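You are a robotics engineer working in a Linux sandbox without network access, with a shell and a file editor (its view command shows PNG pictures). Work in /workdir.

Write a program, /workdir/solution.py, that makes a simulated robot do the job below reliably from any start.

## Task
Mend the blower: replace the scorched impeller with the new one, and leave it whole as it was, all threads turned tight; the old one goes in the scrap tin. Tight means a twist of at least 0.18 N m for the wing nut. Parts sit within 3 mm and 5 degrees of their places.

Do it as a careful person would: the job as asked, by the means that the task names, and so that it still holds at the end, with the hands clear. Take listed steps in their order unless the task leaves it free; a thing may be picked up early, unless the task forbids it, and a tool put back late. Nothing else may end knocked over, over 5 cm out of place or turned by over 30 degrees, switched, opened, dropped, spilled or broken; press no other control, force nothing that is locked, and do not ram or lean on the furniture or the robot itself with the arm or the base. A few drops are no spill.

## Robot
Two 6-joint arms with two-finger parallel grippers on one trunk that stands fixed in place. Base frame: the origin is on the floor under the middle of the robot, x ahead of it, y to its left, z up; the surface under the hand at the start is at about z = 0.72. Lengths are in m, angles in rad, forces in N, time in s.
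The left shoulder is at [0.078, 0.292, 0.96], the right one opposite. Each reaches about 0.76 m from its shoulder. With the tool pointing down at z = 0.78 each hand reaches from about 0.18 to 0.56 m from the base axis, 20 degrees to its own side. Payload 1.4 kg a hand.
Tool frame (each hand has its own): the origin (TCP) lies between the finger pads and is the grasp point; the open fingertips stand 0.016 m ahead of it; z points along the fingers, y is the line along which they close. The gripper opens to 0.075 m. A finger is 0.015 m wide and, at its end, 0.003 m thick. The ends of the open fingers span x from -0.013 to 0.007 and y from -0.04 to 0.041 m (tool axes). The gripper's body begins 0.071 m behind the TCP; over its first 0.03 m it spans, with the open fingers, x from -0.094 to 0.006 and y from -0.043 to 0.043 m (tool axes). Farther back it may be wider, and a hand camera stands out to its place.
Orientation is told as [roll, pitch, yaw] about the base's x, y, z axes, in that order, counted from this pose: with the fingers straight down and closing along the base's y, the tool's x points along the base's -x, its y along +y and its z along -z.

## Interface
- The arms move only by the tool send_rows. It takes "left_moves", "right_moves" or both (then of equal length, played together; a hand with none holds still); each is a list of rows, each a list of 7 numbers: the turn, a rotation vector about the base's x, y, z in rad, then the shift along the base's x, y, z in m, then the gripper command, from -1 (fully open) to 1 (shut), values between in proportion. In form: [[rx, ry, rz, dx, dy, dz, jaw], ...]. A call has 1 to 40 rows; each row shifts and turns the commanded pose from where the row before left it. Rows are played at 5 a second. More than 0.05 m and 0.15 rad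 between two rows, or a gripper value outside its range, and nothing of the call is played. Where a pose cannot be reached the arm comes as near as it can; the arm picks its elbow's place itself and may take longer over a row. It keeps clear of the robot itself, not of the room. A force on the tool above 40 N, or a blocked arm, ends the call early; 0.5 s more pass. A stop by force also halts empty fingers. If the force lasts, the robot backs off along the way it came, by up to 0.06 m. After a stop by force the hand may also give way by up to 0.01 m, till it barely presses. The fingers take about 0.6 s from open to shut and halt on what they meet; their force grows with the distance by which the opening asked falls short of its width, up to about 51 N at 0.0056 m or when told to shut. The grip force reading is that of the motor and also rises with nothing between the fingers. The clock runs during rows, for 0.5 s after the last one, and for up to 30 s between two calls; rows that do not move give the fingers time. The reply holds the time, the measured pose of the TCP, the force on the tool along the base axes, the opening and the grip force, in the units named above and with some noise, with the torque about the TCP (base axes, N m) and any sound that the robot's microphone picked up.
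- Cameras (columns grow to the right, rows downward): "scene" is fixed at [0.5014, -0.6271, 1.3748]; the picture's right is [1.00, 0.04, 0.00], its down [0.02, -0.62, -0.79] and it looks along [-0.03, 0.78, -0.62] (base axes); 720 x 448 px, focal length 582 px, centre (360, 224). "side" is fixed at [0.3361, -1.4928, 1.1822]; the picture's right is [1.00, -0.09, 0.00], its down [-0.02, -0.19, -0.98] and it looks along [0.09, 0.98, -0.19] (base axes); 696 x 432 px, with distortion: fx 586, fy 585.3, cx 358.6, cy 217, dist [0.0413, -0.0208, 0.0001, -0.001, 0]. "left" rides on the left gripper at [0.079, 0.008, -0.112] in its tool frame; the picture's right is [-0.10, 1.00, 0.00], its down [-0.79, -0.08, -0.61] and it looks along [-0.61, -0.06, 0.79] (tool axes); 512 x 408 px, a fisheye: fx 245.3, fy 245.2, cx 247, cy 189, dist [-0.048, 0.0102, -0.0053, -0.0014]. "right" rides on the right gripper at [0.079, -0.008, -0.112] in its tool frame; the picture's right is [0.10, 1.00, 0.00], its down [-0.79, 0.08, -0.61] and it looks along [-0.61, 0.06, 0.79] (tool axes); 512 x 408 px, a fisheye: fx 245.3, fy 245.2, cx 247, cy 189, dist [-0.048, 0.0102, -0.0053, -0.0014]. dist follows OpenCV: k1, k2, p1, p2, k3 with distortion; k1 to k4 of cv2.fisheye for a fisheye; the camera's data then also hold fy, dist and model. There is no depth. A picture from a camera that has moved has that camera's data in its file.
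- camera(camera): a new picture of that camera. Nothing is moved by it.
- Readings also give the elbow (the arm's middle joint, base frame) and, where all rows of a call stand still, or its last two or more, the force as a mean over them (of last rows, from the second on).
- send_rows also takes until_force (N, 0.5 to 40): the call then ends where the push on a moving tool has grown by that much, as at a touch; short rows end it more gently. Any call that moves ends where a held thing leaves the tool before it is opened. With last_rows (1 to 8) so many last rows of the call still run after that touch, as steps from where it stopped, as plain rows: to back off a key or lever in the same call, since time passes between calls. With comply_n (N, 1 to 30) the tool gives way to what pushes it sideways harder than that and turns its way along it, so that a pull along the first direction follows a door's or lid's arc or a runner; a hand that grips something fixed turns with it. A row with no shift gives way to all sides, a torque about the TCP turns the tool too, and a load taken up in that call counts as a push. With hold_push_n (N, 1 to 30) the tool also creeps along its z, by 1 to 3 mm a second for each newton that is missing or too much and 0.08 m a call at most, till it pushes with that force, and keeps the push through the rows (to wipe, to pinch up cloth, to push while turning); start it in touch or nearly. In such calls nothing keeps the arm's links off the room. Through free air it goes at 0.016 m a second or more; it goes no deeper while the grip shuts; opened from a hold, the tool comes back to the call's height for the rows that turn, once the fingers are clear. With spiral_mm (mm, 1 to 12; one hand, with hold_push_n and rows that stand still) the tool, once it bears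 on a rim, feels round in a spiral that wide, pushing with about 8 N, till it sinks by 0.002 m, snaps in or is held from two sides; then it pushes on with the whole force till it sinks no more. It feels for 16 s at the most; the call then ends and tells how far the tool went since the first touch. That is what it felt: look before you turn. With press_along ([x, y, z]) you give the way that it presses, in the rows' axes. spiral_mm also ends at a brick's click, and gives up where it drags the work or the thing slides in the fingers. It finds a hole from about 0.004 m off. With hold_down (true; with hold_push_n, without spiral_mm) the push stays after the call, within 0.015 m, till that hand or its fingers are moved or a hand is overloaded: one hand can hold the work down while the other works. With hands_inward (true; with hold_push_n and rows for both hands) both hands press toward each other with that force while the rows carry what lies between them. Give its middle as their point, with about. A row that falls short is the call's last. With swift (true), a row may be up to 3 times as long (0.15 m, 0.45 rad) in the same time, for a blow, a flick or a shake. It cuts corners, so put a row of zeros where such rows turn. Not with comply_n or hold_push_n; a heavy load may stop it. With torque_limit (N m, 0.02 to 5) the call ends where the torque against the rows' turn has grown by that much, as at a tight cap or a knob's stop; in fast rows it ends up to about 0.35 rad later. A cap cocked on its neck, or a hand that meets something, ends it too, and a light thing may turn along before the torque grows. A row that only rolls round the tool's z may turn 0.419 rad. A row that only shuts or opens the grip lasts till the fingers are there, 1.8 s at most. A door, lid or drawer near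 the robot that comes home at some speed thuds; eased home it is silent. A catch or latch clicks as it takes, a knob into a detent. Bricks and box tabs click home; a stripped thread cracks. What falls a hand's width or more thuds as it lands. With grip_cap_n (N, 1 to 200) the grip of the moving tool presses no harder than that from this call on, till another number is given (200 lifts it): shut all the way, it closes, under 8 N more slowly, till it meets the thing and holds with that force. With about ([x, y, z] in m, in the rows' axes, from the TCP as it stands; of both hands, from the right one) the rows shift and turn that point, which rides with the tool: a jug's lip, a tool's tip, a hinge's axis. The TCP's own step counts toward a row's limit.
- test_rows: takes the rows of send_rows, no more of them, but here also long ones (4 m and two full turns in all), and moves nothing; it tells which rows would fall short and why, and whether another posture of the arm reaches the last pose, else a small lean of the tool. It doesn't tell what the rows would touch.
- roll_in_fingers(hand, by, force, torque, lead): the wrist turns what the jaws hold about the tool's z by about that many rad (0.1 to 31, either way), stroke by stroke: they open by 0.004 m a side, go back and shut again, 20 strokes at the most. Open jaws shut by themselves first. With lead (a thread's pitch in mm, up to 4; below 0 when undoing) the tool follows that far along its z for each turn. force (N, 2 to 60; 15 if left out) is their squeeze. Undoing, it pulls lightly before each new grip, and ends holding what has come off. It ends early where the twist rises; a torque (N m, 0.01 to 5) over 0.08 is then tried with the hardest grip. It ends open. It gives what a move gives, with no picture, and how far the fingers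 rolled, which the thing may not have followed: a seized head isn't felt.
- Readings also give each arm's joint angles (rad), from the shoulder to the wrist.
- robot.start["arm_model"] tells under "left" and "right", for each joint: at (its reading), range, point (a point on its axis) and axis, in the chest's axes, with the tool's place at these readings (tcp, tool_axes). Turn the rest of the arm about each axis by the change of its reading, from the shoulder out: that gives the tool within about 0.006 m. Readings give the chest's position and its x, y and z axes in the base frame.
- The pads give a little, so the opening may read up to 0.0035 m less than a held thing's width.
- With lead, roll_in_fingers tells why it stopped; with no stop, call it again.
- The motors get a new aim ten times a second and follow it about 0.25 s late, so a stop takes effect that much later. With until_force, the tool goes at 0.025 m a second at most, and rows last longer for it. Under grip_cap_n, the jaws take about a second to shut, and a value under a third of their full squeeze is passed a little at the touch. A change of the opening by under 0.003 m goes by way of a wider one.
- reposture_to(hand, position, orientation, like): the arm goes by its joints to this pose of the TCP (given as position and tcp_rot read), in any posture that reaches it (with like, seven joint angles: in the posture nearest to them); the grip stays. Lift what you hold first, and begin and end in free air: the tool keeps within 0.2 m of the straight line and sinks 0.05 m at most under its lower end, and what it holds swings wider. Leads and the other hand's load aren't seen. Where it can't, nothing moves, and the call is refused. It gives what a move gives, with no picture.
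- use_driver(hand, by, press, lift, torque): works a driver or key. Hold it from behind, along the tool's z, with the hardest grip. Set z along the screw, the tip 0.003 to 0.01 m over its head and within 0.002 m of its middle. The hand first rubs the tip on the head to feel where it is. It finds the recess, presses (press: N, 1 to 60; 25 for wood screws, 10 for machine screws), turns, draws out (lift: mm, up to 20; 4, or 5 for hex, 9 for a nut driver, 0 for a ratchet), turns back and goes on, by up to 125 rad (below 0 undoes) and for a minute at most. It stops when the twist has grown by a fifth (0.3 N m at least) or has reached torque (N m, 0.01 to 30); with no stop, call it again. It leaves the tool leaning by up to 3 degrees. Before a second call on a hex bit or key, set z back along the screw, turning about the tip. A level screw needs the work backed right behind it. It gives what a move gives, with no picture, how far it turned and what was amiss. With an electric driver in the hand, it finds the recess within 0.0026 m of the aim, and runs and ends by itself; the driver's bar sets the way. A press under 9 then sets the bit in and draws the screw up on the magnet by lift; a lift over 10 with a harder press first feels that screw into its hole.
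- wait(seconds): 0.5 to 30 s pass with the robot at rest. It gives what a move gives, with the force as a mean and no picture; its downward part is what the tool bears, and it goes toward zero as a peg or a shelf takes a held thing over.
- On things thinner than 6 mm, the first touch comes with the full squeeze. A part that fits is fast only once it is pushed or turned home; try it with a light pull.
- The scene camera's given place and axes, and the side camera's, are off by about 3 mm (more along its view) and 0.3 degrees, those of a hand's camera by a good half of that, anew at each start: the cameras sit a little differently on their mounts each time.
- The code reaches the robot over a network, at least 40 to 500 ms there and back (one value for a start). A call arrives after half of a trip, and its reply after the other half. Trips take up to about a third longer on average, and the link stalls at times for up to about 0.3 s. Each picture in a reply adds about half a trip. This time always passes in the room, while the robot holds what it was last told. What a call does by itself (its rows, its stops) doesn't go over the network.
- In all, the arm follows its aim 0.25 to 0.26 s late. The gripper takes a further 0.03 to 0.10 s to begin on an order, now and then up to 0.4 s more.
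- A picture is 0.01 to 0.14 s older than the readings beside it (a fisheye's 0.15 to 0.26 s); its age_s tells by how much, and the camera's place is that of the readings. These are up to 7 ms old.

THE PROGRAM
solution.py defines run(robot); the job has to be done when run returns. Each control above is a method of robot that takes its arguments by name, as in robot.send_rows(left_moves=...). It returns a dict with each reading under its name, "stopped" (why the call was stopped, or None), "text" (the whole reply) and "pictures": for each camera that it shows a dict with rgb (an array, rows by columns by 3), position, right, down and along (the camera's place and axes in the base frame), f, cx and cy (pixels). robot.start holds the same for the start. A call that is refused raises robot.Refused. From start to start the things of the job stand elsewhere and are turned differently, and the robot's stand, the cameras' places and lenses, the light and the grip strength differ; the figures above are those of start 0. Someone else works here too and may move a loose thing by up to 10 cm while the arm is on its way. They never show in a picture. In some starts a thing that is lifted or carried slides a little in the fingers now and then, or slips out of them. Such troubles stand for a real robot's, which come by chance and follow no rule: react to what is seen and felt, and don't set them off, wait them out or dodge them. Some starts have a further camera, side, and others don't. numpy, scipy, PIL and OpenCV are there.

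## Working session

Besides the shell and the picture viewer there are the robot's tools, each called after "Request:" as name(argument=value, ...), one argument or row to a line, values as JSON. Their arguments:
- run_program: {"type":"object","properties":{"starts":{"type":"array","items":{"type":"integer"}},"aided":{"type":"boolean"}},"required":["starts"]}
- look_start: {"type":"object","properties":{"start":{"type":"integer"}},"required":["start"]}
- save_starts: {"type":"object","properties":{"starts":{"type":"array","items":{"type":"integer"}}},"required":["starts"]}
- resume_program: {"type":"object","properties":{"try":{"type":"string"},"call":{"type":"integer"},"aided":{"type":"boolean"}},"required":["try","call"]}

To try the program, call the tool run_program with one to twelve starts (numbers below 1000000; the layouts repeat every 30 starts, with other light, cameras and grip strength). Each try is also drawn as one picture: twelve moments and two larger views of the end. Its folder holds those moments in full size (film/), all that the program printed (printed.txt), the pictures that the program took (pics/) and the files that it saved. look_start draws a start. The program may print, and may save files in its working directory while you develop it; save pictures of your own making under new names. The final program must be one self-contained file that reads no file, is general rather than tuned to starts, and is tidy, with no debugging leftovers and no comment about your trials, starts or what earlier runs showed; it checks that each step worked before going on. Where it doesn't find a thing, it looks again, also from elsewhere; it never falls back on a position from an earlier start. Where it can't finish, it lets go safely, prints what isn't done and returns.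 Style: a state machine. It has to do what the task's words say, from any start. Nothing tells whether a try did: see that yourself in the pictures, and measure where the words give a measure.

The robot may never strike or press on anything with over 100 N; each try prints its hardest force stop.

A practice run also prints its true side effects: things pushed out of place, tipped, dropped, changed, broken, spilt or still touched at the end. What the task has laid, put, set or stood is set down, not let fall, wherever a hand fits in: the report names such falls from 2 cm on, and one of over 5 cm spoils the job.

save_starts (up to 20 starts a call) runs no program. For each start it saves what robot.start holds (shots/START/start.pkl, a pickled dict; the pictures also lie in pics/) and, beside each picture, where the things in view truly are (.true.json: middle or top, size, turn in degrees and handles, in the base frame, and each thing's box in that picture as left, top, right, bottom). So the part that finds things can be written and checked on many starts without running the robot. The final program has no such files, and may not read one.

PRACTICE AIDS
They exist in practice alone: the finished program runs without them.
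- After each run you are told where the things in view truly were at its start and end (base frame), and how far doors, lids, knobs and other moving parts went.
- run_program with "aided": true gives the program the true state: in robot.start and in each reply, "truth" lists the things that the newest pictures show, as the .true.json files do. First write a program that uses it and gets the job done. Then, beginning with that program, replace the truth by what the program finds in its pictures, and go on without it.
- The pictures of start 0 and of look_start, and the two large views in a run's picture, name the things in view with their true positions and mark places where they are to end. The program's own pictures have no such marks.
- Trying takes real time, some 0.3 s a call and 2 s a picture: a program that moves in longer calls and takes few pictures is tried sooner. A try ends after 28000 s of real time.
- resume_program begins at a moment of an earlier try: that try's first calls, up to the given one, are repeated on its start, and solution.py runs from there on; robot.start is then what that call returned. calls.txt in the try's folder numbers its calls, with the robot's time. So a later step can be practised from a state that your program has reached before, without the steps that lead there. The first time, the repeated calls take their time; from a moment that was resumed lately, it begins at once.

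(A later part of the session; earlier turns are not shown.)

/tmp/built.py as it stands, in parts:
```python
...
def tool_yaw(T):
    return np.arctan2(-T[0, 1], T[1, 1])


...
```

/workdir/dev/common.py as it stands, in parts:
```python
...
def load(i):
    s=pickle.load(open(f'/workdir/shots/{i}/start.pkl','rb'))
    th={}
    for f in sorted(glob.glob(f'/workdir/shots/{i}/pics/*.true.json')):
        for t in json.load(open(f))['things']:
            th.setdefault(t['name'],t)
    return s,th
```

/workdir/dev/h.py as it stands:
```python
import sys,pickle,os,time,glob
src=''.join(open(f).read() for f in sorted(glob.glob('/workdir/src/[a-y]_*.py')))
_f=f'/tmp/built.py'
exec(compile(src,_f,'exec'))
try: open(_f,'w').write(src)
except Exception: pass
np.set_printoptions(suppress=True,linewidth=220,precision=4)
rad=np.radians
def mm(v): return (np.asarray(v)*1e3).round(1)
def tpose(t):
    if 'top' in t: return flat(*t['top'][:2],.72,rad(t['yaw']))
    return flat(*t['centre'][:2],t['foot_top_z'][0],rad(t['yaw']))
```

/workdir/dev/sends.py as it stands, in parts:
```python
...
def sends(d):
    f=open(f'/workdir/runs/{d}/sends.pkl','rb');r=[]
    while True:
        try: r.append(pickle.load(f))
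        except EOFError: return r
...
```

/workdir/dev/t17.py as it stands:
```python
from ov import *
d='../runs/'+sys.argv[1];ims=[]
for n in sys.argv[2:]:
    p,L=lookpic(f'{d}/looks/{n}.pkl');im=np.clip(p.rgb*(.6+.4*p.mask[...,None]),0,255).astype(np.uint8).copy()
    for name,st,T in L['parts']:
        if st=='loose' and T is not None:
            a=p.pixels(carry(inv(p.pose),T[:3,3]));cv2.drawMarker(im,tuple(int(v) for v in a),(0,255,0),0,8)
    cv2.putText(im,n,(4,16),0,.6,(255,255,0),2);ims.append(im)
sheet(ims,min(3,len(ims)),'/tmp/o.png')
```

Request:
run_program(
  starts=[30,31,32,33,34,35,36,37,38,39,40,41],
  aided=true,
)

```text
start 30: the program ran to its end; ended at 1006 s after 585 calls; force stops 0; side effects: none; picture: runs/028_start30/film.png
truly, at the start (base frame, m): blower body middle [0.477, 0.083, 0.762], turned -47.0 degrees; blue fan cover middle [0.464, 0.07, 0.799], turned -47.0 degrees; finger guard middle [0.464, 0.07, 0.804], turned -47.0 degrees; impeller middle [0.323, 0.318, 0.747], turned -131.0 degrees; wing nut middle [0.414, 0.122, 0.805], turned -47.0 degrees; wing nut middle [0.513, 0.017, 0.805], turned -47.0 degrees; scorched impeller middle [0.464, 0.07, 0.787], turned -47.0 degrees; scrap tin top [0.69, -0.074, 0.724], turned -48.0 degrees; spares board middle [0.328, 0.264, 0.724], turned -59.0 degrees; leaflet middle [0.643, 0.324, 0.853], turned -52.0 degrees; scrap tin middle [0.69, -0.074, 0.737], turned -48.0 degrees
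truly, at the end (base frame, m): blower body middle [0.477, 0.082, 0.762], turned -47.0 degrees; blue fan cover middle [0.463, 0.069, 0.799], turned -47.0 degrees; finger guard middle [0.412, 0.229, 0.737], turned -43.0 degrees; impeller middle [0.323, 0.318, 0.747], turned -131.0 degrees; wing nut middle [0.349, -0.045, 0.729], turned -45.0 degrees; wing nut middle [0.447, 0.282, 0.729], turned 63.0 degrees; scorched impeller middle [0.464, 0.069, 0.787], turned -47.0 degrees; scrap tin top [0.69, -0.074, 0.724], turned -48.0 degrees; spares board middle [0.328, 0.264, 0.724], turned -59.0 degrees; leaflet middle [0.643, 0.324, 0.853], turned -52.0 degrees

start 31: the program ran to its end; ended at 1023 s after 641 calls; force stops 0; side effects: none; picture: runs/028_start31/film.png
truly, at the start (base frame, m): blower body middle [0.434, 0.047, 0.762], turned -58.0 degrees; blue fan cover middle [0.418, 0.037, 0.799], turned -58.0 degrees; finger guard middle [0.418, 0.037, 0.804], turned -58.0 degrees; impeller middle [0.325, 0.247, 0.747], turned -93.0 degrees; wing nut middle [0.379, 0.098, 0.805], turned -58.0 degrees; wing nut middle [0.456, -0.024, 0.805], turned -58.0 degrees; scorched impeller middle [0.418, 0.037, 0.787], turned -58.0 degrees; scrap tin top [0.696, -0.02, 0.724], turned -40.0 degrees; spares board middle [0.305, 0.286, 0.724], turned -31.0 degrees; leaflet middle [0.665, 0.3, 0.853], turned -43.0 degrees; scrap tin middle [0.696, -0.02, 0.737], turned -40.0 degrees
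truly, at the end (base frame, m): blower body middle [0.434, 0.047, 0.762], turned -58.0 degrees; blue fan cover middle [0.303, 0.651, 0.729], turned -34.0 degrees; finger guard middle [0.335, 0.461, 0.73], turned -58.0 degrees; impeller middle [0.325, 0.247, 0.747], turned -93.0 degrees; wing nut middle [0.447, 0.242, 0.729], turned -12.0 degrees; wing nut middle [0.534, 0.161, 0.729], turned -17.0 degrees; scorched impeller middle [0.424, 0.034, 0.795], turned -59.0 degrees; scrap tin top [0.696, -0.02, 0.724], turned -40.0 degrees; spares board middle [0.305, 0.286, 0.724], turned -31.0 degrees; leaflet middle [0.665, 0.3, 0.853], turned -43.0 degrees

start 32: the program ran to its end; ended at 876 s after 519 calls; force stops 0; side effects: none; picture: runs/028_start32/film.png
truly, at the start (base frame, m): blower body middle [0.376, 0.108, 0.762], turned -51.0 degrees; blue fan cover middle [0.361, 0.096, 0.799], turned -51.0 degrees; finger guard middle [0.361, 0.096, 0.804], turned -51.0 degrees; impeller middle [0.299, 0.378, 0.747], turned -97.0 degrees; wing nut middle [0.316, 0.152, 0.805], turned -51.0 degrees; wing nut middle [0.406, 0.04, 0.805], turned -51.0 degrees; scorched impeller middle [0.361, 0.096, 0.787], turned -51.0 degrees; scrap tin top [0.624, 0.031, 0.724], turned -49.0 degrees; spares board middle [0.242, 0.349, 0.724], turned -40.0 degrees; sauce cup middle [0.537, -0.156, 0.632], turned -45.0 degrees; leaflet middle [0.647, 0.305, 0.853], turned -46.0 degrees; scrap tin middle [0.624, 0.031, 0.737], turned -49.0 degrees; mustard cup middle [0.597, -0.096, 0.632], turned -45.0 degrees; sauce board middle [0.597, -0.096, 0.614], turned -45.0 degrees
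truly, at the end (base frame, m): blower body middle [0.376, 0.108, 0.762], turned -51.0 degrees; blue fan cover middle [0.36, 0.096, 0.799], turned -51.0 degrees; finger guard middle [0.336, 0.503, 0.73], turned -53.0 degrees; impeller middle [0.299, 0.378, 0.747], turned -97.0 degrees; wing nut middle [0.402, 0.291, 0.729], turned -12.0 degrees; wing nut middle [0.448, 0.242, 0.729], turned -33.0 degrees; scorched impeller middle [0.361, 0.096, 0.787], turned -51.0 degrees; scrap tin top [0.624, 0.031, 0.724], turned -49.0 degrees; spares board middle [0.242, 0.349, 0.724], turned -40.0 degrees; leaflet middle [0.647, 0.305, 0.853], turned -46.0 degrees

start 33: the program ran to its end; ended at 1257 s after 731 calls; force stops 0; side effects: blower worn was dropped, not set down; picture: runs/028_start33/film.png
truly, at the start (base frame, m): blower body middle [0.482, 0.189, 0.762], turned -14.0 degrees; blue fan cover middle [0.478, 0.171, 0.799], turned -14.0 degrees; finger guard middle [0.478, 0.171, 0.804], turned -14.0 degrees; impeller middle [0.35, 0.483, 0.747], turned 0.0 degrees; wing nut middle [0.408, 0.188, 0.805], turned -14.0 degrees; wing nut middle [0.548, 0.154, 0.805], turned -14.0 degrees; scorched impeller middle [0.478, 0.171, 0.787], turned -14.0 degrees; scrap tin top [0.74, 0.047, 0.724], turned -34.0 degrees; spares board middle [0.338, 0.405, 0.724], turned -62.0 degrees; take-away box right front ear middle [0.23, 0.254, 0.611], turned to -0.0 degrees (shut 90.0, open 0.0); take-away box right side middle [0.311, 0.172, 0.611], turned to 0.0 degrees (shut 90.0, open 0.0); take-away box right back ear middle [0.393, 0.091, 0.611], turned to 0.0 degrees (shut 90.0, open 0.0); leaflet middle [0.648, 0.454, 0.853], turned -48.0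 degrees; take-away box right lid wing middle [0.481, 0.017, 0.611], turned to 0.0 degrees (shut 90.0, open 0.0)
truly, at the end (base frame, m): blower body middle [0.482, 0.189, 0.762], turned -14.0 degrees; blue fan cover middle [0.299, 0.634, 0.729], turned 145.0 degrees; finger guard middle [0.48, 0.382, 0.73], turned 101.0 degrees; impeller middle [0.35, 0.485, 0.747], turned -1.0 degrees; wing nut middle [0.327, 0.261, 0.729], turned -8.0 degrees; wing nut middle [0.406, 0.028, 0.729], turned -48.0 degrees; scorched impeller middle [0.5, 0.077, 0.739], turned 65.0 degrees; scrap tin top [0.74, 0.047, 0.724], turned -34.0 degrees; spares board middle [0.338, 0.405, 0.724], turned -62.0 degrees; take-away box right front ear middle [0.23, 0.254, 0.611], turned to -0.0 degrees (shut 90.0, open 0.0); take-away box right side middle [0.311, 0.172, 0.611], turned to 0.0 degrees (shut 90.0, open 0.0); leaflet middle [0.648, 0.454, 0.853], turned -48.0 degrees
truly, parts that move: take-away box right front ear turns from 90 (shut) to 0 (open) degrees: -0 at the start, -0 to -0 on the way, -0 at the end; take-away box right side turns from 90 (shut) to 0 (open) degrees: 0 at the start, 0 to 0 on the way, 0 at the end; take-away box right back ear turns from 90 (shut) to 0 (open) degrees: 0 at the start, 0 to 0 on the way, 0 at the end; take-away box right lid wing turns from 90 (shut) to 0 (open) degrees: 0 at the start, 0 to 0 on the way, 0 at the end

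start 34: the program ran to its end; ended at 1222 s after 642 calls; force stops 0; side effects: blower worn was dropped, not set down; picture: runs/028_start34/film.png
truly, at the start (base frame, m): blower body middle [0.483, 0.179, 0.762], turned -24.0 degrees; blue fan cover middle [0.475, 0.162, 0.799], turned -24.0 degrees; finger guard middle [0.475, 0.162, 0.804], turned -24.0 degrees; impeller middle [0.329, 0.31, 0.747], turned -142.0 degrees; wing nut middle [0.409, 0.191, 0.805], turned -24.0 degrees; wing nut middle [0.541, 0.132, 0.805], turned -24.0 degrees; scorched impeller middle [0.475, 0.162, 0.787], turned -24.0 degrees; scrap tin top [0.725, 0.078, 0.724], turned -50.0 degrees; spares board middle [0.346, 0.376, 0.724], turned -30.0 degrees; leaflet middle [0.76, 0.316, 0.853], turned -49.0 degrees
truly, at the end (base frame, m): blower body middle [0.483, 0.179, 0.762], turned -24.0 degrees; blue fan cover middle [0.283, 0.663, 0.729], turned -29.0 degrees; finger guard middle [0.435, 0.513, 0.73], turned -59.0 degrees; impeller middle [0.307, 0.301, 0.744], turned -128.0 degrees; wing nut middle [0.496, 0.341, 0.729], turned 11.0 degrees; wing nut middle [0.313, 0.529, 0.729], turned 24.0 degrees; scorched impeller middle [0.626, 0.121, 0.747], turned -77.0 degrees; scrap tin top [0.726, 0.078, 0.724], turned -50.0 degrees; spares board middle [0.346, 0.376, 0.724], turned -30.0 degrees; take-away box right front ear middle [0.23, 0.254, 0.611], turned to -0.0 degrees (shut 90.0, open 0.0); take-away box right side middle [0.311, 0.172, 0.611], turned to 0.0 degrees (shut 90.0, open 0.0)
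truly, parts that move: take-away box right front ear turns from 90 (shut) to 0 (open) degrees: -0 at the start, -0 to -0 on the way, -0 at the end; take-away box right side turns from 90 (shut) to 0 (open) degrees: 0 at the start, 0 to 0 on the way, 0 at the end

start 35: the program ran to its end; ended at 950 s after 644 calls; force stops 0; side effects: none; picture: runs/028_start35/film.png
truly, at the start (base frame, m): blower body middle [0.502, 0.207, 0.762], turned -19.0 degrees; blue fan cover middle [0.496, 0.189, 0.799], turned -19.0 degrees; finger guard middle [0.496, 0.189, 0.804], turned -19.0 degrees; impeller middle [0.323, 0.476, 0.747], turned -164.0 degrees; wing nut middle [0.427, 0.212, 0.805], turned -19.0 degrees; wing nut middle [0.564, 0.166, 0.805], turned -19.0 degrees; scorched impeller middle [0.496, 0.189, 0.787], turned -19.0 degrees; scrap tin top [0.728, 0.041, 0.724], turned -46.0 degrees; spares board middle [0.311, 0.43, 0.724], turned -45.0 degrees; leaflet middle [0.641, 0.445, 0.853], turned -35.0 degrees
truly, at the end (base frame, m): blower body middle [0.502, 0.207, 0.762], turned -19.0 degrees; blue fan cover middle [0.496, 0.189, 0.799], turned -19.0 degrees; finger guard middle [0.314, 0.198, 0.73], turned -103.0 degrees; impeller middle [0.323, 0.476, 0.747], turned -164.0 degrees; wing nut middle [0.425, 0.039, 0.729], turned -39.0 degrees; wing nut middle [0.355, 0.071, 0.729], turned -47.0 degrees; scorched impeller middle [0.496, 0.189, 0.787], turned -19.0 degrees; scrap tin top [0.728, 0.041, 0.724], turned -46.0 degrees; spares board middle [0.311, 0.43, 0.724], turned -45.0 degrees; take-away box right front ear middle [0.23, 0.254, 0.611], turned to -0.0 degrees (shut 90.0, open 0.0); take-away box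 right side middle [0.311, 0.172, 0.611], turned to 0.0 degrees (shut 90.0, open 0.0); leaflet middle [0.641, 0.445, 0.853], turned -35.0 degrees
truly, parts that move: take-away box right front ear turns from 90 (shut) to 0 (open) degrees: -0 at the start, -0 to -0 on the way, -0 at the end; take-away box right side turns from 90 (shut) to 0 (open) degrees: 0 at the start, 0 to 0 on the way, 0 at the end

start 36: the program ran to its end; ended at 857 s after 522 calls; force stops 0; side effects: none; picture: runs/028_start36/film.png
truly, at the start (base frame, m): blower body middle [0.541, 0.115, 0.762], turned -110.0 degrees; blue fan cover middle [0.523, 0.122, 0.799], turned -110.0 degrees; finger guard middle [0.523, 0.122, 0.804], turned -110.0 degrees; impeller middle [0.621, 0.383, 0.747], turned 91.0 degrees; wing nut middle [0.547, 0.189, 0.805], turned -110.0 degrees; wing nut middle [0.499, 0.054, 0.805], turned -110.0 degrees; scorched impeller middle [0.523, 0.122, 0.787], turned -110.0 degrees; scrap tin top [0.612, -0.165, 0.724], turned -106.0 degrees; spares board middle [0.58, 0.341, 0.724], turned -87.0 degrees; scrap tin middle [0.612, -0.165, 0.737], turned -106.0 degrees; sauce board middle [0.505, -0.24, 0.614], turned -90.0 degrees; rub tin middle [0.59, -0.24, 0.629], turned -90.0 degrees
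truly, at the end (base frame, m): blower body middle [0.541, 0.115, 0.762], turned -110.0 degrees; blue fan cover middle [0.523, 0.122, 0.799], turned -109.0 degrees; finger guard middle [0.39, -0.055, 0.73], turned -42.0 degrees; impeller middle [0.621, 0.383, 0.747], turned 91.0 degrees; wing nut middle [0.468, 0.317, 0.729], turned 177.0 degrees; wing nut middle [0.348, 0.13, 0.729], turned -30.0 degrees; scorched impeller middle [0.523, 0.122, 0.787], turned -110.0 degrees; scrap tin top [0.612, -0.165, 0.724], turned -106.0 degrees; spares board middle [0.58, 0.341, 0.724], turned -87.0 degrees
truly, parts that move: smoker lid turns from 0 (shut) to 102 (open) degrees: -0 at the start, -0 to -0 on the way, -0 at the end

start 37: the program ran to its end; ended at 750 s after 456 calls; force stops 0; side effects: none; picture: runs/028_start37/film.png
truly, at the start (base frame, m): blower body middle [0.393, 0.066, 0.762], turned -22.0 degrees; blue fan cover middle [0.386, 0.048, 0.799], turned -22.0 degrees; finger guard middle [0.386, 0.048, 0.804], turned -22.0 degrees; impeller middle [0.363, 0.322, 0.745], turned 41.0 degrees; wing nut middle [0.319, 0.075, 0.805], turned -22.0 degrees; wing nut middle [0.453, 0.021, 0.805], turned -22.0 degrees; scorched impeller middle [0.386, 0.048, 0.787], turned -22.0 degrees; scrap tin top [0.656, -0.027, 0.724], turned -54.0 degrees; spares board middle [0.259, 0.339, 0.724], turned -37.0 degrees; leaflet middle [0.645, 0.328, 0.853], turned -35.0 degrees; take-away box right side middle [0.241, 0.101, 0.611], turned to 0.0 degrees (shut 90.0, open 0.0); take-away box right back ear middle [0.322, 0.02, 0.611], turned to 0.0 degrees (shut 90.0, open 0.0); take-away box right front ear middle [0.159, 0.183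, 0.611], turned to -0.0 degrees (shut 90.0, open 0.0); take-away box right lid wing middle [0.41, -0.054, 0.611], turned to 0.0 degrees (shut 90.0, open 0.0); scrap tin middle [0.656, -0.027, 0.737], turned -54.0 degrees
truly, at the end (base frame, m): blower body middle [0.393, 0.066, 0.762], turned -22.0 degrees; blue fan cover middle [0.386, 0.048, 0.799], turned -22.0 degrees; finger guard middle [0.327, 0.313, 0.748], turned 89.0 degrees; impeller middle [0.365, 0.322, 0.745], turned 41.0 degrees; wing nut middle [0.456, 0.199, 0.729], turned -9.0 degrees; wing nut middle [0.383, 0.23, 0.729], turned -17.0 degrees; scorched impeller middle [0.386, 0.048, 0.787], turned -22.0 degrees; scrap tin top [0.656, -0.027, 0.724], turned -54.0 degrees; spares board middle [0.259, 0.339, 0.724], turned -37.0 degrees; leaflet middle [0.645, 0.328, 0.853], turned -35.0 degrees; take-away box right front ear middle [0.159, 0.183, 0.611], turned to -0.0 degrees (shut 90.0, open 0.0); take-away box right side middle [0.241, 0.101, 0.611], turned to 0.0 degrees (shut 90.0, open 0.0)
truly, parts that move: take-away box right side turns from 90 (shut) to 0 (open) degrees: 0 at the start, 0 to 0 on the way, 0 at the end; take-away box right back ear turns from 90 (shut) to 0 (open) degrees: 0 at the start, 0 to 0 on the way, 0 at the end; take-away box right front ear turns from 90 (shut) to 0 (open) degrees: -0 at the start, -0 to -0 on the way, -0 at the end; take-away box right lid wing turns from 90 (shut) to 0 (open) degrees: 0 at the start, 0 to 0 on the way, 0 at the end

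start 38: the program ran to its end; ended at 1076 s after 699 calls; force stops 0; side effects: none; picture: runs/028_start38/film.png
truly, at the start (base frame, m): blower body middle [0.354, 0.069, 0.762], turned -52.0 degrees; blue fan cover middle [0.339, 0.057, 0.799], turned -52.0 degrees; finger guard middle [0.339, 0.057, 0.804], turned -52.0 degrees; impeller middle [0.27, 0.284, 0.747], turned 74.0 degrees; wing nut middle [0.294, 0.114, 0.805], turned -52.0 degrees; wing nut middle [0.383, 0.001, 0.805], turned -52.0 degrees; scorched impeller middle [0.339, 0.057, 0.787], turned -52.0 degrees; scrap tin top [0.657, -0.036, 0.724], turned -68.0 degrees; spares board middle [0.258, 0.308, 0.724], turned -62.0 degrees; leaflet middle [0.602, 0.366, 0.853], turned -37.0 degrees
truly, at the end (base frame, m): blower body middle [0.355, 0.069, 0.762], turned -52.0 degrees; blue fan cover middle [0.339, 0.058, 0.799], turned -52.0 degrees; finger guard middle [0.34, 0.058, 0.804], turned -52.0 degrees; impeller middle [0.34, 0.057, 0.787], turned 84.0 degrees; wing nut middle [0.321, 0.673, 0.729], turned 52.0 degrees; wing nut middle [0.317, 0.559, 0.729], turned 37.0 degrees; scorched impeller middle [0.656, -0.036, 0.743], turned -28.0 degrees; scrap tin top [0.658, -0.037, 0.724], turned -68.0 degrees; spares board middle [0.258, 0.308, 0.724], turned -62.0 degrees; scrap tin middle [0.658, -0.037, 0.737], turned -68.0 degrees; leaflet middle [0.602, 0.366, 0.853], turned -37.0 degrees

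start 39: the program ran to its end; ended at 661 s after 410 calls; force stops 1, the hardest at 40 N; side effects: none; picture: runs/028_start39/film.png
truly, at the start (base frame, m): blower body middle [0.48, 0.17, 0.762], turned -22.0 degrees; blue fan cover middle [0.473, 0.152, 0.799], turned -22.0 degrees; finger guard middle [0.473, 0.152, 0.804], turned -22.0 degrees; impeller middle [0.319, 0.316, 0.747], turned 164.0 degrees; wing nut middle [0.406, 0.179, 0.805], turned -22.0 degrees; wing nut middle [0.54, 0.125, 0.805], turned -22.0 degrees; scorched impeller middle [0.473, 0.152, 0.787], turned -22.0 degrees; scrap tin top [0.703, -0.003, 0.724], turned -48.0 degrees; spares board middle [0.307, 0.356, 0.724], turned -57.0 degrees; leaflet middle [0.736, 0.297, 0.853], turned -44.0 degrees
truly, at the end (base frame, m): blower body middle [0.48, 0.17, 0.762], turned -22.0 degrees; blue fan cover middle [0.473, 0.152, 0.799], turned -22.0 degrees; finger guard middle [0.461, 0.182, 0.815], turned -22.0 degrees; impeller middle [0.319, 0.316, 0.747], turned 164.0 degrees; wing nut middle [0.444, -0.021, 0.729], turned -21.0 degrees; wing nut middle [0.375, 0.021, 0.729], turned -53.0 degrees; scorched impeller middle [0.473, 0.152, 0.787], turned -22.0 degrees; scrap tin top [0.703, -0.003, 0.724], turned -48.0 degrees; spares board middle [0.307, 0.356, 0.724], turned -57.0 degrees

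start 40: the program ran to its end; ended at 1157 s after 703 calls; force stops 0; side effects: none; picture: runs/028_start40/film.png
truly, at the start (base frame, m): blower body middle [0.388, 0.067, 0.762], turned -27.0 degrees; blue fan cover middle [0.38, 0.05, 0.799], turned -27.0 degrees; finger guard middle [0.38, 0.05, 0.804], turned -27.0 degrees; impeller middle [0.272, 0.206, 0.747], turned 158.0 degrees; wing nut middle [0.315, 0.083, 0.805], turned -27.0 degrees; wing nut middle [0.444, 0.018, 0.805], turned -27.0 degrees; scorched impeller middle [0.38, 0.05, 0.787], turned -27.0 degrees; scrap tin top [0.644, -0.029, 0.724], turned -9.0 degrees; spares board middle [0.265, 0.284, 0.724], turned -39.0 degrees; take-away box right lid wing middle [0.41, -0.054, 0.611], turned to 0.0 degrees (shut 90.0, open 0.0); take-away box right back ear middle [0.322, 0.02, 0.611], turned to 0.0 degrees (shut 90.0, open 0.0); take-away box right side middle [0.241, 0.101, 0.611], turned to 0.0 degrees (shut 90.0, open 0.0); take-away box right front ear middle [0.159, 0.183, 0.611], turned to -0.0 degrees (shut 90.0, open 0.0); leaflet middle [0.601, 0.372, 0.853], turned -53.0 degrees; scrap tin middle [0.644, -0.029, 0.737], turned -9.0 degrees
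truly, at the end (base frame, m): blower body middle [0.388, 0.068, 0.762], turned -27.0 degrees; blue fan cover middle [0.318, 0.438, 0.729], turned 140.0 degrees; finger guard middle [0.427, 0.278, 0.73], turned 87.0 degrees; impeller middle [0.307, 0.145, 0.746], turned -30.0 degrees; wing nut middle [0.504, 0.18, 0.729], turned -34.0 degrees; wing nut middle [0.287, 0.579, 0.729], turned 49.0 degrees; scorched impeller middle [0.637, -0.015, 0.743], turned 80.0 degrees; scrap tin top [0.645, -0.029, 0.724], turned -9.0 degrees; spares board middle [0.265, 0.284, 0.724], turned -39.0 degrees; leaflet middle [0.602, 0.373, 0.853], turned -52.0 degrees; serving board middle [0.127, 0.375, 0.615], turned -45.0 degrees; take-away box right front ear middle [0.159, 0.183, 0.611], turned to -0.0 degrees (shut 90.0, open 0.0); take-away box right side middle [0.241, 0.101, 0.611], turned to 0.0 degrees (shut 90.0, open 0.0)
truly, parts that move: take-away box right lid wing turns from 90 (shut) to 0 (open) degrees: 0 at the start, 0 to 0 on the way, 0 at the end; take-away box right back ear turns from 90 (shut) to 0 (open) degrees: 0 at the start, 0 to 0 on the way, 0 at the end; take-away box right side turns from 90 (shut) to 0 (open) degrees: 0 at the start, 0 to 0 on the way, 0 at the end; take-away box right front ear turns from 90 (shut) to 0 (open) degrees: -0 at the start, -0 to -0 on the way, -0 at the end

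start 41: the program ran to its end; ended at 1211 s after 727 calls; force stops 0; side effects: none; picture: runs/028_start41/film.png
truly, at the start (base frame, m): blower body middle [0.558, 0.094, 0.762], turned -113.0 degrees; blue fan cover middle [0.54, 0.101, 0.799], turned -113.0 degrees; finger guard middle [0.54, 0.101, 0.804], turned -113.0 degrees; impeller middle [0.596, 0.321, 0.747], turned -126.0 degrees; wing nut middle [0.568, 0.167, 0.805], turned -113.0 degrees; wing nut middle [0.512, 0.035, 0.805], turned -113.0 degrees; scorched impeller middle [0.54, 0.101, 0.787], turned -113.0 degrees; scrap tin top [0.607, -0.147, 0.724], turned -84.0 degrees
truly, at the end (base frame, m): blower body middle [0.558, 0.094, 0.762], turned -112.0 degrees; blue fan cover middle [0.54, 0.102, 0.799], turned -112.0 degrees; finger guard middle [0.409, 0.189, 0.73], turned -106.0 degrees; impeller middle [0.596, 0.321, 0.747], turned -126.0 degrees; wing nut middle [0.419, -0.02, 0.729], turned 157.0 degrees; wing nut middle [0.344, 0.09, 0.729], turned -91.0 degrees; scorched impeller middle [0.54, 0.102, 0.787], turned -112.0 degrees; scrap tin top [0.607, -0.147, 0.724], turned -84.0 degrees; spares board middle [0.578, 0.369, 0.724], turned -120.0 degrees
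truly, parts that move: smoker lid turns from 0 (shut) to 102 (open) degrees: -0 at the start, -0 to -0 on the way, -0 at the end
```

```bash
cd /workdir/runs; for s in 30 31 32 33 34 35 36 37 38 39 40 41; do echo "== $s"; grep -E "DROP|seek|^Trouble|Traceback|Error" 028_start$s/out.txt | grep -v "Trouble: dropped" | sed -E 's/^\[([0-9]+) [0-9]+\] +/\1 /; s/Trouble: the /T:/; s/ +/ /g; s/ yaw -?[0-9]+//; s/finger guard/guard/; s/fan cover/cover/; s/scorched impeller/old/' | cut -c1-105 | awk '{k=$0; sub(/^[0-9]+ /,"",k); k=substr(k,1,22); c[k]++; if(c[k]<=2) print}'; done
```

```text
== 30
420 DROP ('guard', 'on the table') tipB [214.2 -97.4 118.3]
446 seek guard true [151.8 -71.8 -1. ] tilt 5 err [-1.1 -4.3 -0.1] -2deg slant 0.0
T:guard is not where it was.
465 seek guard true [151.8 -71.8 -1. ] tilt 5 err [ 3.7 -1.4 2.3] -2deg slant 0.0
T:guard is not where it was.
== 31
371 DROP ('guard', 'on the table') tipB [ 63.2 -23.2 120.6]
385 seek guard true [-0.5 -0.8 74. ] tilt 0 err [0.7 0.5 1.8] 0deg slant 0.0
428 DROP ('cover', 'on the table') tipB [126.6 -49.4 115.6]
442 seek cover true [81.6 -1.5 4. ] tilt 30 err [-4.4 -0.5 48.1] -1deg slant 28.7
482 DROP ('old', 'in the tin') tipB [-35.7 -40.4 136. ]
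496 seek scrap tin true [-196.2 -206.4 0. ] tilt None err [ 3.1 2. -2.2] -1deg slant 0.3
502 seek old true [-6.3 -4.3 41. ] tilt 21 err [-0.5 6.2 7.7] 9deg slant 14.4
T:old is not where it was.
519 seek scrap tin true [-196.2 -206.4 0. ] tilt None err [ 3. 1.7 -1.9] -0deg slant 0.3
525 seek old true [-6.3 -4.3 41. ] tilt 21 err [14.2 8.4 34.5] 4deg slant 10.7
T:old is not where it was.
== 32
329 DROP ('guard', 'on the table') tipB [ 389.2 -260.8 116. ]
343 seek guard true [ 339.8 -243. 0. ] tilt 0 err [ 9.5 10.6 0.7] 0deg slant 0.0
T:left arm was stopped: stopped in row 9 (left hand): the held thing left the tool; the commanded pose is
T:blower was not found.
T:blower was not found.
== 33
420 DROP ('guard', 'on the table') tipB [ 45.9 -180.5 117.3]
434 seek guard true [ 36.7 -154.7 0. ] tilt 0 err [ 2.9 -2.6 0. ] -0deg slant 0.0
483 DROP ('cover', 'on the table') tipB [ 172.7 -247.1 117.1]
497 seek cover true [ 149.4 -215.9 5. ] tilt 10 err [ 7.1 -5.7 13. ] 1deg slant 9.3
536 DROP ('old', 'in the tin') tipB [-106.7 23.8 135.4]
550 seek scrap tin true [-283.2 61.9 0. ] tilt None err [-0.1 -0.1 -1.3] 1deg slant 0.3
T:old was not found.
582 seek scrap tin true [-283.2 61.9 0. ] tilt None err [ 0.7 -0.3 -0.8] 0deg slant 0.2
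T:old was not found.
== 34
332 DROP ('guard', 'on the table') tipB [ 384.7 -355.9 115. ]
346 seek guard true [ 331.6 -312.1 0. ] tilt 0 err [4.3 3.6 4.5] -0deg slant 0.0
388 DROP ('cover', 'on the table') tipB [ 173.3 -170.9 117.3]
402 seek cover true [ 150. -140.1 8. ] tilt 0 err [ 1.3 0.1 -2. ] 1deg slant 0.9
447 DROP ('old', 'in the tin') tipB [-137.2 -11.4 135.7]
461 seek scrap tin true [-263.5 -25.4 0. ] tilt None err [ 1.2 -1.4 -0.9] 0deg slant 0.6
T:old was not found.
493 seek scrap tin true [-263.5 -25.4 0. ] tilt None err [-6.4 -0.7 0. ] -0deg slant 0.7
T:old was not found.
== 35
434 DROP ('guard', 'on the table') tipB [111.4 16.4 117.1]
448 seek guard true [175.3 49.8 0. ] tilt 180 err [-2.3 -1.2 8.5] -1deg slant 0.0
T:grip on the guard missed.
475 seek guard true [175.3 49.8 0. ] tilt 180 err [-1.6 -0.8 17.4] -0deg slant 0.0
T:grip on the guard missed.
568 seek guard true [175. 50.7 0. ] tilt 180 err [-4.2 2.6 10.9] -0deg slant 0.0
597 seek guard 
628 seek guard 
== 36
309 DROP ('guard', 'on the table') tipB [-121.7 37.3 119.2]
323 seek guard true [-155.2 98.9 0. ] tilt 180 err [-5.9 -1.5 11.5] -1deg slant 0.0
T:grip on the guard missed.
355 seek guard true [-210.9 64.8 0. ] tilt 180 err [-2.7 2.5 20.7] -0deg slant 0.0
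T:grip on the guard missed.
448 seek guard true [-210.9 64.8 0. ] tilt 180 err [-9.9 -2.3 11. ] -0deg slant 0.0
== 37
311 DROP ('guard', 'on the table') tipB [ 174.9 -249.4 117.3]
325 seek guard true [ 154. -223.6 -4. ] tilt 20 err [ 4.1 -5.5 12.9] -3deg slant 0.0
T:guard is not where it was.
342 seek guard true [ 154. -223.6 -4. ] tilt 20 err [ 3.6 -5.8 15.6] -3deg slant 0.0
T:guard is out of reach.
T:guard is out of reach.
T:guard is not where it was.
== 38
317 DROP ('guard', 'on the table') tipB [ 32.4 -50.7 120. ]
331 seek guard true [-0.6 -0.8 74. ] tilt 0 err [-0.2 1.6 1.1] -0deg slant 0.0
372 DROP ('cover', 'on the table') tipB [ -11.6 -112. 116.3]
386 seek cover true [ 1.7 -106.7 0. ] tilt 40 err [-10.8 12.5 71.5] 9deg slant 11.5
T:cover is not where it was.
403 seek cover true [ 1.7 -106.7 0. ] tilt 40 err [-13.5 9.3 75.2] -2deg slant 3.9
T:cover is not where it was.
469 DROP ('old', 'in the tin') tipB [-100.2 -66.8 136.2]
483 seek scrap tin true [-269.1 -193.3 0. ] tilt None err [ 4.4 3.9 -0.7] -1deg slant 0.4
489 seek old true [ -27.9 -155.9 4. ] tilt 0 err [-1.1 1.1 -1.9] 0deg slant 0.5
528 DROP ('new impeller', 'on the blower') tipB [181.4 -67.8 137. ]
542 seek new impeller true [208.8 -81.9 8. ] tilt 0 err [-2.1 0.8 -2.6] -0deg slant 1.7
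592 DROP ('cover', 'on the blower') tipB [ -21.9 -183.7 119.6]
606 seek cover true [ -20.2 -212.6 0. ] tilt 0 err [ 0.3 0.8 -1.7] -0deg slant 0.6
656 DROP ('guard', 'on the blower') tipB [ 54.8 -90.8 120.6]
670 seek guard true [ 86.4 -134.7 0. ] tilt 0 err [-0.3 2. 1.9] -0deg slant 0.0
== 39
327 DROP ('guard', 'on the table') tipB [ 73.6 -78.8 119.7]
341 seek guard true [ 22.4 -23.3 69. ] tilt 11 err [-136.7 -62.7 15.7] -22deg slant 0.0
T:guard is not where it was.
T:left arm was stopped: stopped in row 8 (left hand): the force on the tool passed its limit at 40 N (the
T:guard is not where it was.
Trouble: a pose is out of the left arm's reach.
Trouble: a pose is out of the left arm's reach.
== 40
327 DROP ('guard', 'on the table') tipB [ 50.9 -177. 116.7]
341 seek guard true [ 42.7 -149.9 0. ] tilt 0 err [ 0. -1.2 1.6] -1deg slant 0.0
387 DROP ('cover', 'on the table') tipB [ 165.9 -223.7 118.7]
401 seek cover true [ 147.7 -197.4 8. ] tilt 0 err [ 0.8 -1.2 0.1] 0deg slant 0.7
444 DROP ('old', 'in the tin') tipB [-93. -17.2 137.6]
458 seek scrap tin true [-271.1 -49.5 0. ] tilt None err [ 3.6 -1.6 -1. ] -0deg slant 0.5
476 seek old true [-265. -202.4 0. ] tilt 0 err [-7.3 -5.2 -1.9] -4deg slant 1.8
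T:old is not where it was.
519 seek scrap tin true [-272. -49.9 0. ] tilt None err [ 2.3 -1.1 -1.8] -0deg slant 0.5
525 seek old true [-258.5 -58.8 4. ] tilt 0 err [-4. 2.2 -3.3] -1deg slant 3.6
544 DROP ('new impeller', 'on the blower') tipB [ 95.8 -35.9 138.9]
T:new impeller was not found.
T:new impeller was not found.
== 41
505 DROP ('guard', 'on the table') tipB [ 75.3 64.8 125.8]
519 seek guard true [ 30.7 155.4 0. ] tilt 180 err [1.4 1.7 6.2] 1deg slant 0.0
T:grip on the guard missed.
553 seek guard 
T:grip on the guard missed.
651 seek guard true [ 29.8 155. 0. ] tilt 180 err [ 2.7 -6. 10.8] -1deg slant 0.0
681 seek guard 
```

```bash
cd /workdir/dev; awk '/^\[343 /,/^\[420 /' ../runs/028_start32/out.txt | cut -c1-170 | head -40; echo; awk '/^\[341 /,0' ../runs/028_start39/out.txt | cut -c1-170 | head -24; python t17.py 028_start30 $(ls ../runs/028_start30/looks | sed 's/.pkl//' | sort -n | awk '$1>428 && $1<452' | sed -n '1,3p;9,11p')
```

```text
[343 562]    seek finger guard true [ 339.8 -243.     0. ] yaw -167 tilt 0 err [ 9.5 10.6  0.7] 0deg slant 0.0
[343 562] TAKE finger guard on the table 8
[346 567]    find finger guard loose 2.0 true [ 339.8 -243.     0. ] yaw -167 tilt 0 err [ 7.6 11.1 -0.8] -0deg slant 0.2
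[348 568]    find finger guard loose 1.0 true [ 339.8 -243.     0. ] yaw -167 tilt 0 err [ 7.  12.  -0.7] -1deg slant 0.2
[353 576]    met -0.8 miss [-1.6 -1.1  8.2] F [-1.3, -1.1, 9.0]
[356 579]    find finger guard loose 0.2 true [ 339.8 -243.     0. ] yaw -167 tilt 0 err [ 7.1 11.8 -0.4] -1deg slant 0.2
[357 580]    grip 0.0575 44.4 miss [0.6 0.9 0. ] tipB [ 347.2 -232.2    2.9]
[359 583]    held finger guard grip pt [ 1.3  0.3 15. ] ytilt -0.5 true [ 338.9 -241.    42. ] yaw -167 tilt 0 err [ 7.8  9.9 -0.4] -0deg slant 0.5
[359 583] DELIVER finger guard on the table 8
[361 585]    held finger guard grip pt [ 1.3  0.2 15.1] ytilt -0.6 true [ 333.  -232.3   37. ] yaw 179 tilt 0 err [ 6.3  9.7 -0.3] -0deg slant 0.6
[366 593]    met 0.6 miss [0.5 1.3 6.6] F [0.4, -0.8, 5.6]
[369 597] CHECK finger guard on the table 8
[370 597]    find finger guard loose 0.8 true [ 332.  -236.7    0. ] yaw 178 tilt 0 err [ 8.5 10.2 -0.1] 1deg slant 0.3
[370 597] STEP_DONE finger guard on the table 8
Done: the finger guard is on the table.
[370 597] TAKE fan cover on the table 7
[373 603]    find fan cover fitted 0.2 true [ 0.  0. 70.] yaw -180 tilt 0 err [0. 0. 0.] 0deg slant 0.0
[375 605]    find fan cover fitted 0.3 true [ 0.  0. 70.] yaw -180 tilt 0 err [ 0. -0. -0.] 0deg slant 0.0
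[380 612]    met -0.1 miss [ 0.7 -0.2  8.9] F [-1.5, 1.3, 7.5]
[382 614]    find fan cover fitted 0.1 true [ 0.  0. 70.] yaw -180 tilt 0 err [ 0.  0. -0.] 0deg slant 0.0
[383 615]    grip 0.0513 42.8 miss [ 0.2 -0.   0.1] tipB [-0.3 -0.1 75.9]
[384 618]    > ['stopped in row 9 (left hand): the held thing left the tool; the commanded pose is now the measured one'] M [0.0, 0.01, -0.01] w 0.0031
Trouble: the left arm was stopped: stopped in row 9 (left hand): the held thing left the tool; the commanded pose is now the measured one.
[384 618] RECOVER fan cover on the table 7
[386 620] LOOK_AGAIN fan cover on the table 7
[388 624]    see 0 99 453 chi 1 tip [ 19.6   5.  148.7] corr [0. 0. 0.]
[390 627]    see 0 77 406 chi 1 tip [ 20.5   6.3 148.6] corr [0. 0. 0.]
[392 631]    see 0 144 448 chi 1 tip [ 18.7   5.4 147.9] corr [0. 0. 0.]
[406 661]    see 0 156 489 chi 5 tip [ 19.3   6.5 200.5] corr [0. 0. 0.]
Trouble: the blower was not found.
[406 661] RECOVER fan cover on the table 7
[408 664] LOOK_AGAIN fan cover on the table 7
[410 666]    see 0 107 474 chi 1 tip [ 19.1   6.2 148.5] corr [0. 0. 0.]
[412 669]    see 0 88 404 chi 7 tip [ 19.4   6.4 147.8] corr [0. 0. 0.]
[414 674]    see 0 139 444 chi 2 tip [ 18.5   5.4 148.2] corr [0. 0. 0.]
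[428 703]    see 0 160 514 chi 6 tip [ 18.8   7.1 200.8] corr [0. 0. 0.]
Trouble: the blower was not found.
[428 703] RECOVER fan cover on the table 7
[430 706] LOOK_AGAIN fan cover on the table 7
[432 708]    see 0 108 479 chi 1 tip [ 19.7   4.4 146.9] corr [0. 0. 0.]

[341 541]    seek finger guard true [ 22.4 -23.3  69. ] yaw -180 tilt 11 err [-136.7  -62.7   15.7] -22deg slant 0.0
[341 541] TAKE finger guard on the table 8
Trouble: the finger guard is not where it was.
[344 547] RECOVER finger guard on the table 8
[346 550] LOOK_AGAIN finger guard on the table 8
[355 566]    > ['stops so far: 1, the hardest at 40 N', 'stopped in row 8 (left hand): the force on the tool passed its limit at 40 N (the readings are from after the '] 
Trouble: the left arm was stopped: stopped in row 8 (left hand): the force on the tool passed its limit at 40 N (the readings are from after the stop); the commanded pose
[355 566] RECOVER finger guard on the table 8
[356 567]    > ['stops so far: 1, the hardest at 40 N'] M [0.0, 0.09, -0.01] w 0.0747
[357 568]    > ['stops so far: 1, the hardest at 40 N'] M [-0.02, 0.02, -0.05] w 0.0747
[357 568] CALIBRATE finger guard on the table 8
[358 572]    > ['stops so far: 1, the hardest at 40 N'] M [-0.02, -0.03, -0.01] w 0.0747
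[360 574]    > ['stops so far: 1, the hardest at 40 N'] M [0.02, 0.02, 0.0] w 0.0747
[362 576]    > ['stops so far: 1, the hardest at 40 N'] M [0.01, 0.01, -0.01] w 0.0747
[364 578]    > ['stops so far: 1, the hardest at 40 N'] M [0.02, -0.1, -0.05] w 0.0747
[366 580]    > ['stops so far: 1, the hardest at 40 N'] M [0.03, 0.02, -0.01] w 0.0747
[368 582]    > ['stops so far: 1, the hardest at 40 N'] M [0.06, 0.03, -0.02] w 0.0747
[370 597]    > ['stops so far: 1, the hardest at 40 N'] M [0.05, -0.02, 0.05] w 0.0747
[371 597]    see 0.4504851573446523 155 345 chi 9 tip [ -8.8 -22.8 206.3] corr [-15.6 -17.4  -0.9]
[372 600]    > ['stops so far: 1, the hardest at 40 N'] M [0.03, 0.04, 0.01] w 0.0747
[373 600]    see 0.6874665734848538 142 207 chi 4 tip [ 10.2  -2.6 166.4] corr [-3.1  1.6 -0.4]
[374 604]    > ['stops so far: 1, the hardest at 40 N'] M [0.05, 0.0, 0.04] w 0.0747
[375 604]    see 0.5336137217262187 151 283 chi 9 tip [ 14.6   4.  134.2] corr [-2.9  5.3 -0.3]
[376 609]    > ['stops so far: 1, the hardest at 40 N'] M [-0.03, 0.05, -0.02] w 0.0747
```

View /tmp/o.png

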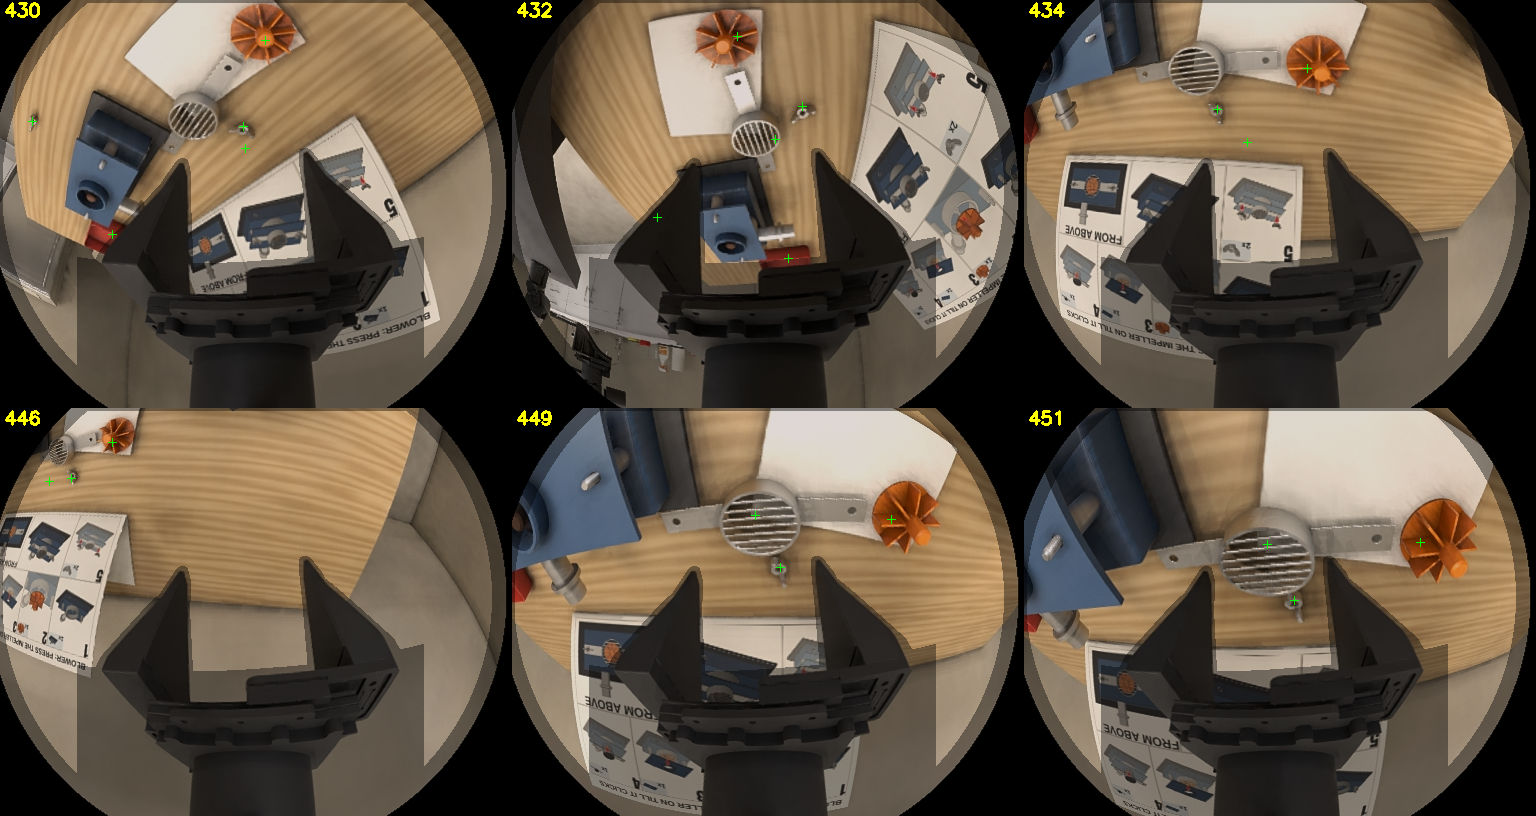

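```bash
cd /workdir/dev; awk '/^\[376 /,0' ../runs/028_start39/out.txt | grep -v "stops so far: 1, the hardest at 40 N'\] M" | cut -c1-150 | head -30; grep -m1 "^\[355" ../runs/028_start39/out.txt | cut -c150-330; python t17.py 028_start39 $(ls ../runs/028_start39/looks | sed 's/.pkl//' | sort -n | awk '$1>335 && $1<356' | sed -n '1,4p;7,8p'); python - <<'E'
from h import *
f=open('../runs/028_start39/sends.pkl','rb')
while 1:
    try: s=pickle.load(f)
    except EOFError: break
    if 352<=s['n']<=356: print(s['n'],s['who'],s['rows'],s['goal'][:3,3],s['pose'][:3,3],np.degrees(tool_yaw(s['pose'])).round(),s['q'],s['F'])
E
```

```text
[377 609]    see 0.6251095458807632 161 259 chi 16 tip [ 13.7  -6.1 134.8] corr [-2.  -3.2 -0.8]
[388 626]    met 2.4 miss [ 3.1 -0.9  9.4] F [-0.9, 2.3, 6.3]
[389 626]    feel corr [-0.3  0.  -1.6] seat [-1.   2.3  2.6 -0.1  0.8 -0.1]
[390 627] SURVEY finger guard on the table 8
[406 653]    spot fan cover [360. 500.] -56
[406 653] TAKE finger guard on the table 8
Trouble: the finger guard is not where it was.
[409 658] RECOVER finger guard on the table 8
Trouble: a pose is out of the left arm's reach.
[409 658] RECOVER finger guard on the table 8
Trouble: a pose is out of the left arm's reach.
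[409 658] RECOVER finger guard on the table 8
Trouble: a pose is out of the left arm's reach.
[409 658] GIVE_UP finger guard on the table 8
Not done: the finger guard is not on the table.
Not done: the fan cover is not on the table.
Not done: the scorched impeller is not in the tin.
Not done: the new impeller is not on the blower.
Not done: the fan cover is not on the blower.
Not done: the finger guard is not on the blower.
Not done: the wing nut is not on the blower.
Not done: the wing nut is not on the blower.
[409 658] FINISH finger guard on the table 8
[410 661] END cpu 59
re from after the '] M [0.08, 0.04, 0.03] w 0.0747
353 ['travel', 'go', 'follow', 'send'] 10 [0.5554 0.2011 0.886 ] [0.5591 0.2003 0.8918] -11.0 [0.2155 1.0663 0.5427 1.2232 1.5962 0.0293] [-10.3, 2.4, -2.0]
355 ['travel', 'go', 'follow', 'send'] 10 [0.5563 0.2022 0.886 ] [0.572  0.1992 0.8489] -51.0 [ 0.2265  1.1616  0.5261  1.1907  1.4734 -0.6508] [-10.8, 2.1, -6.5]
356 ['recover', 'withdraw', 'follow', 'send'] 2 [0.572  0.1992 0.8489] [0.5845 0.1951 0.867 ] -51.0 [ 0.229   1.1375  0.5063  1.1629  1.4731 -0.6505] [10.2, -1.9, 0.6]
```

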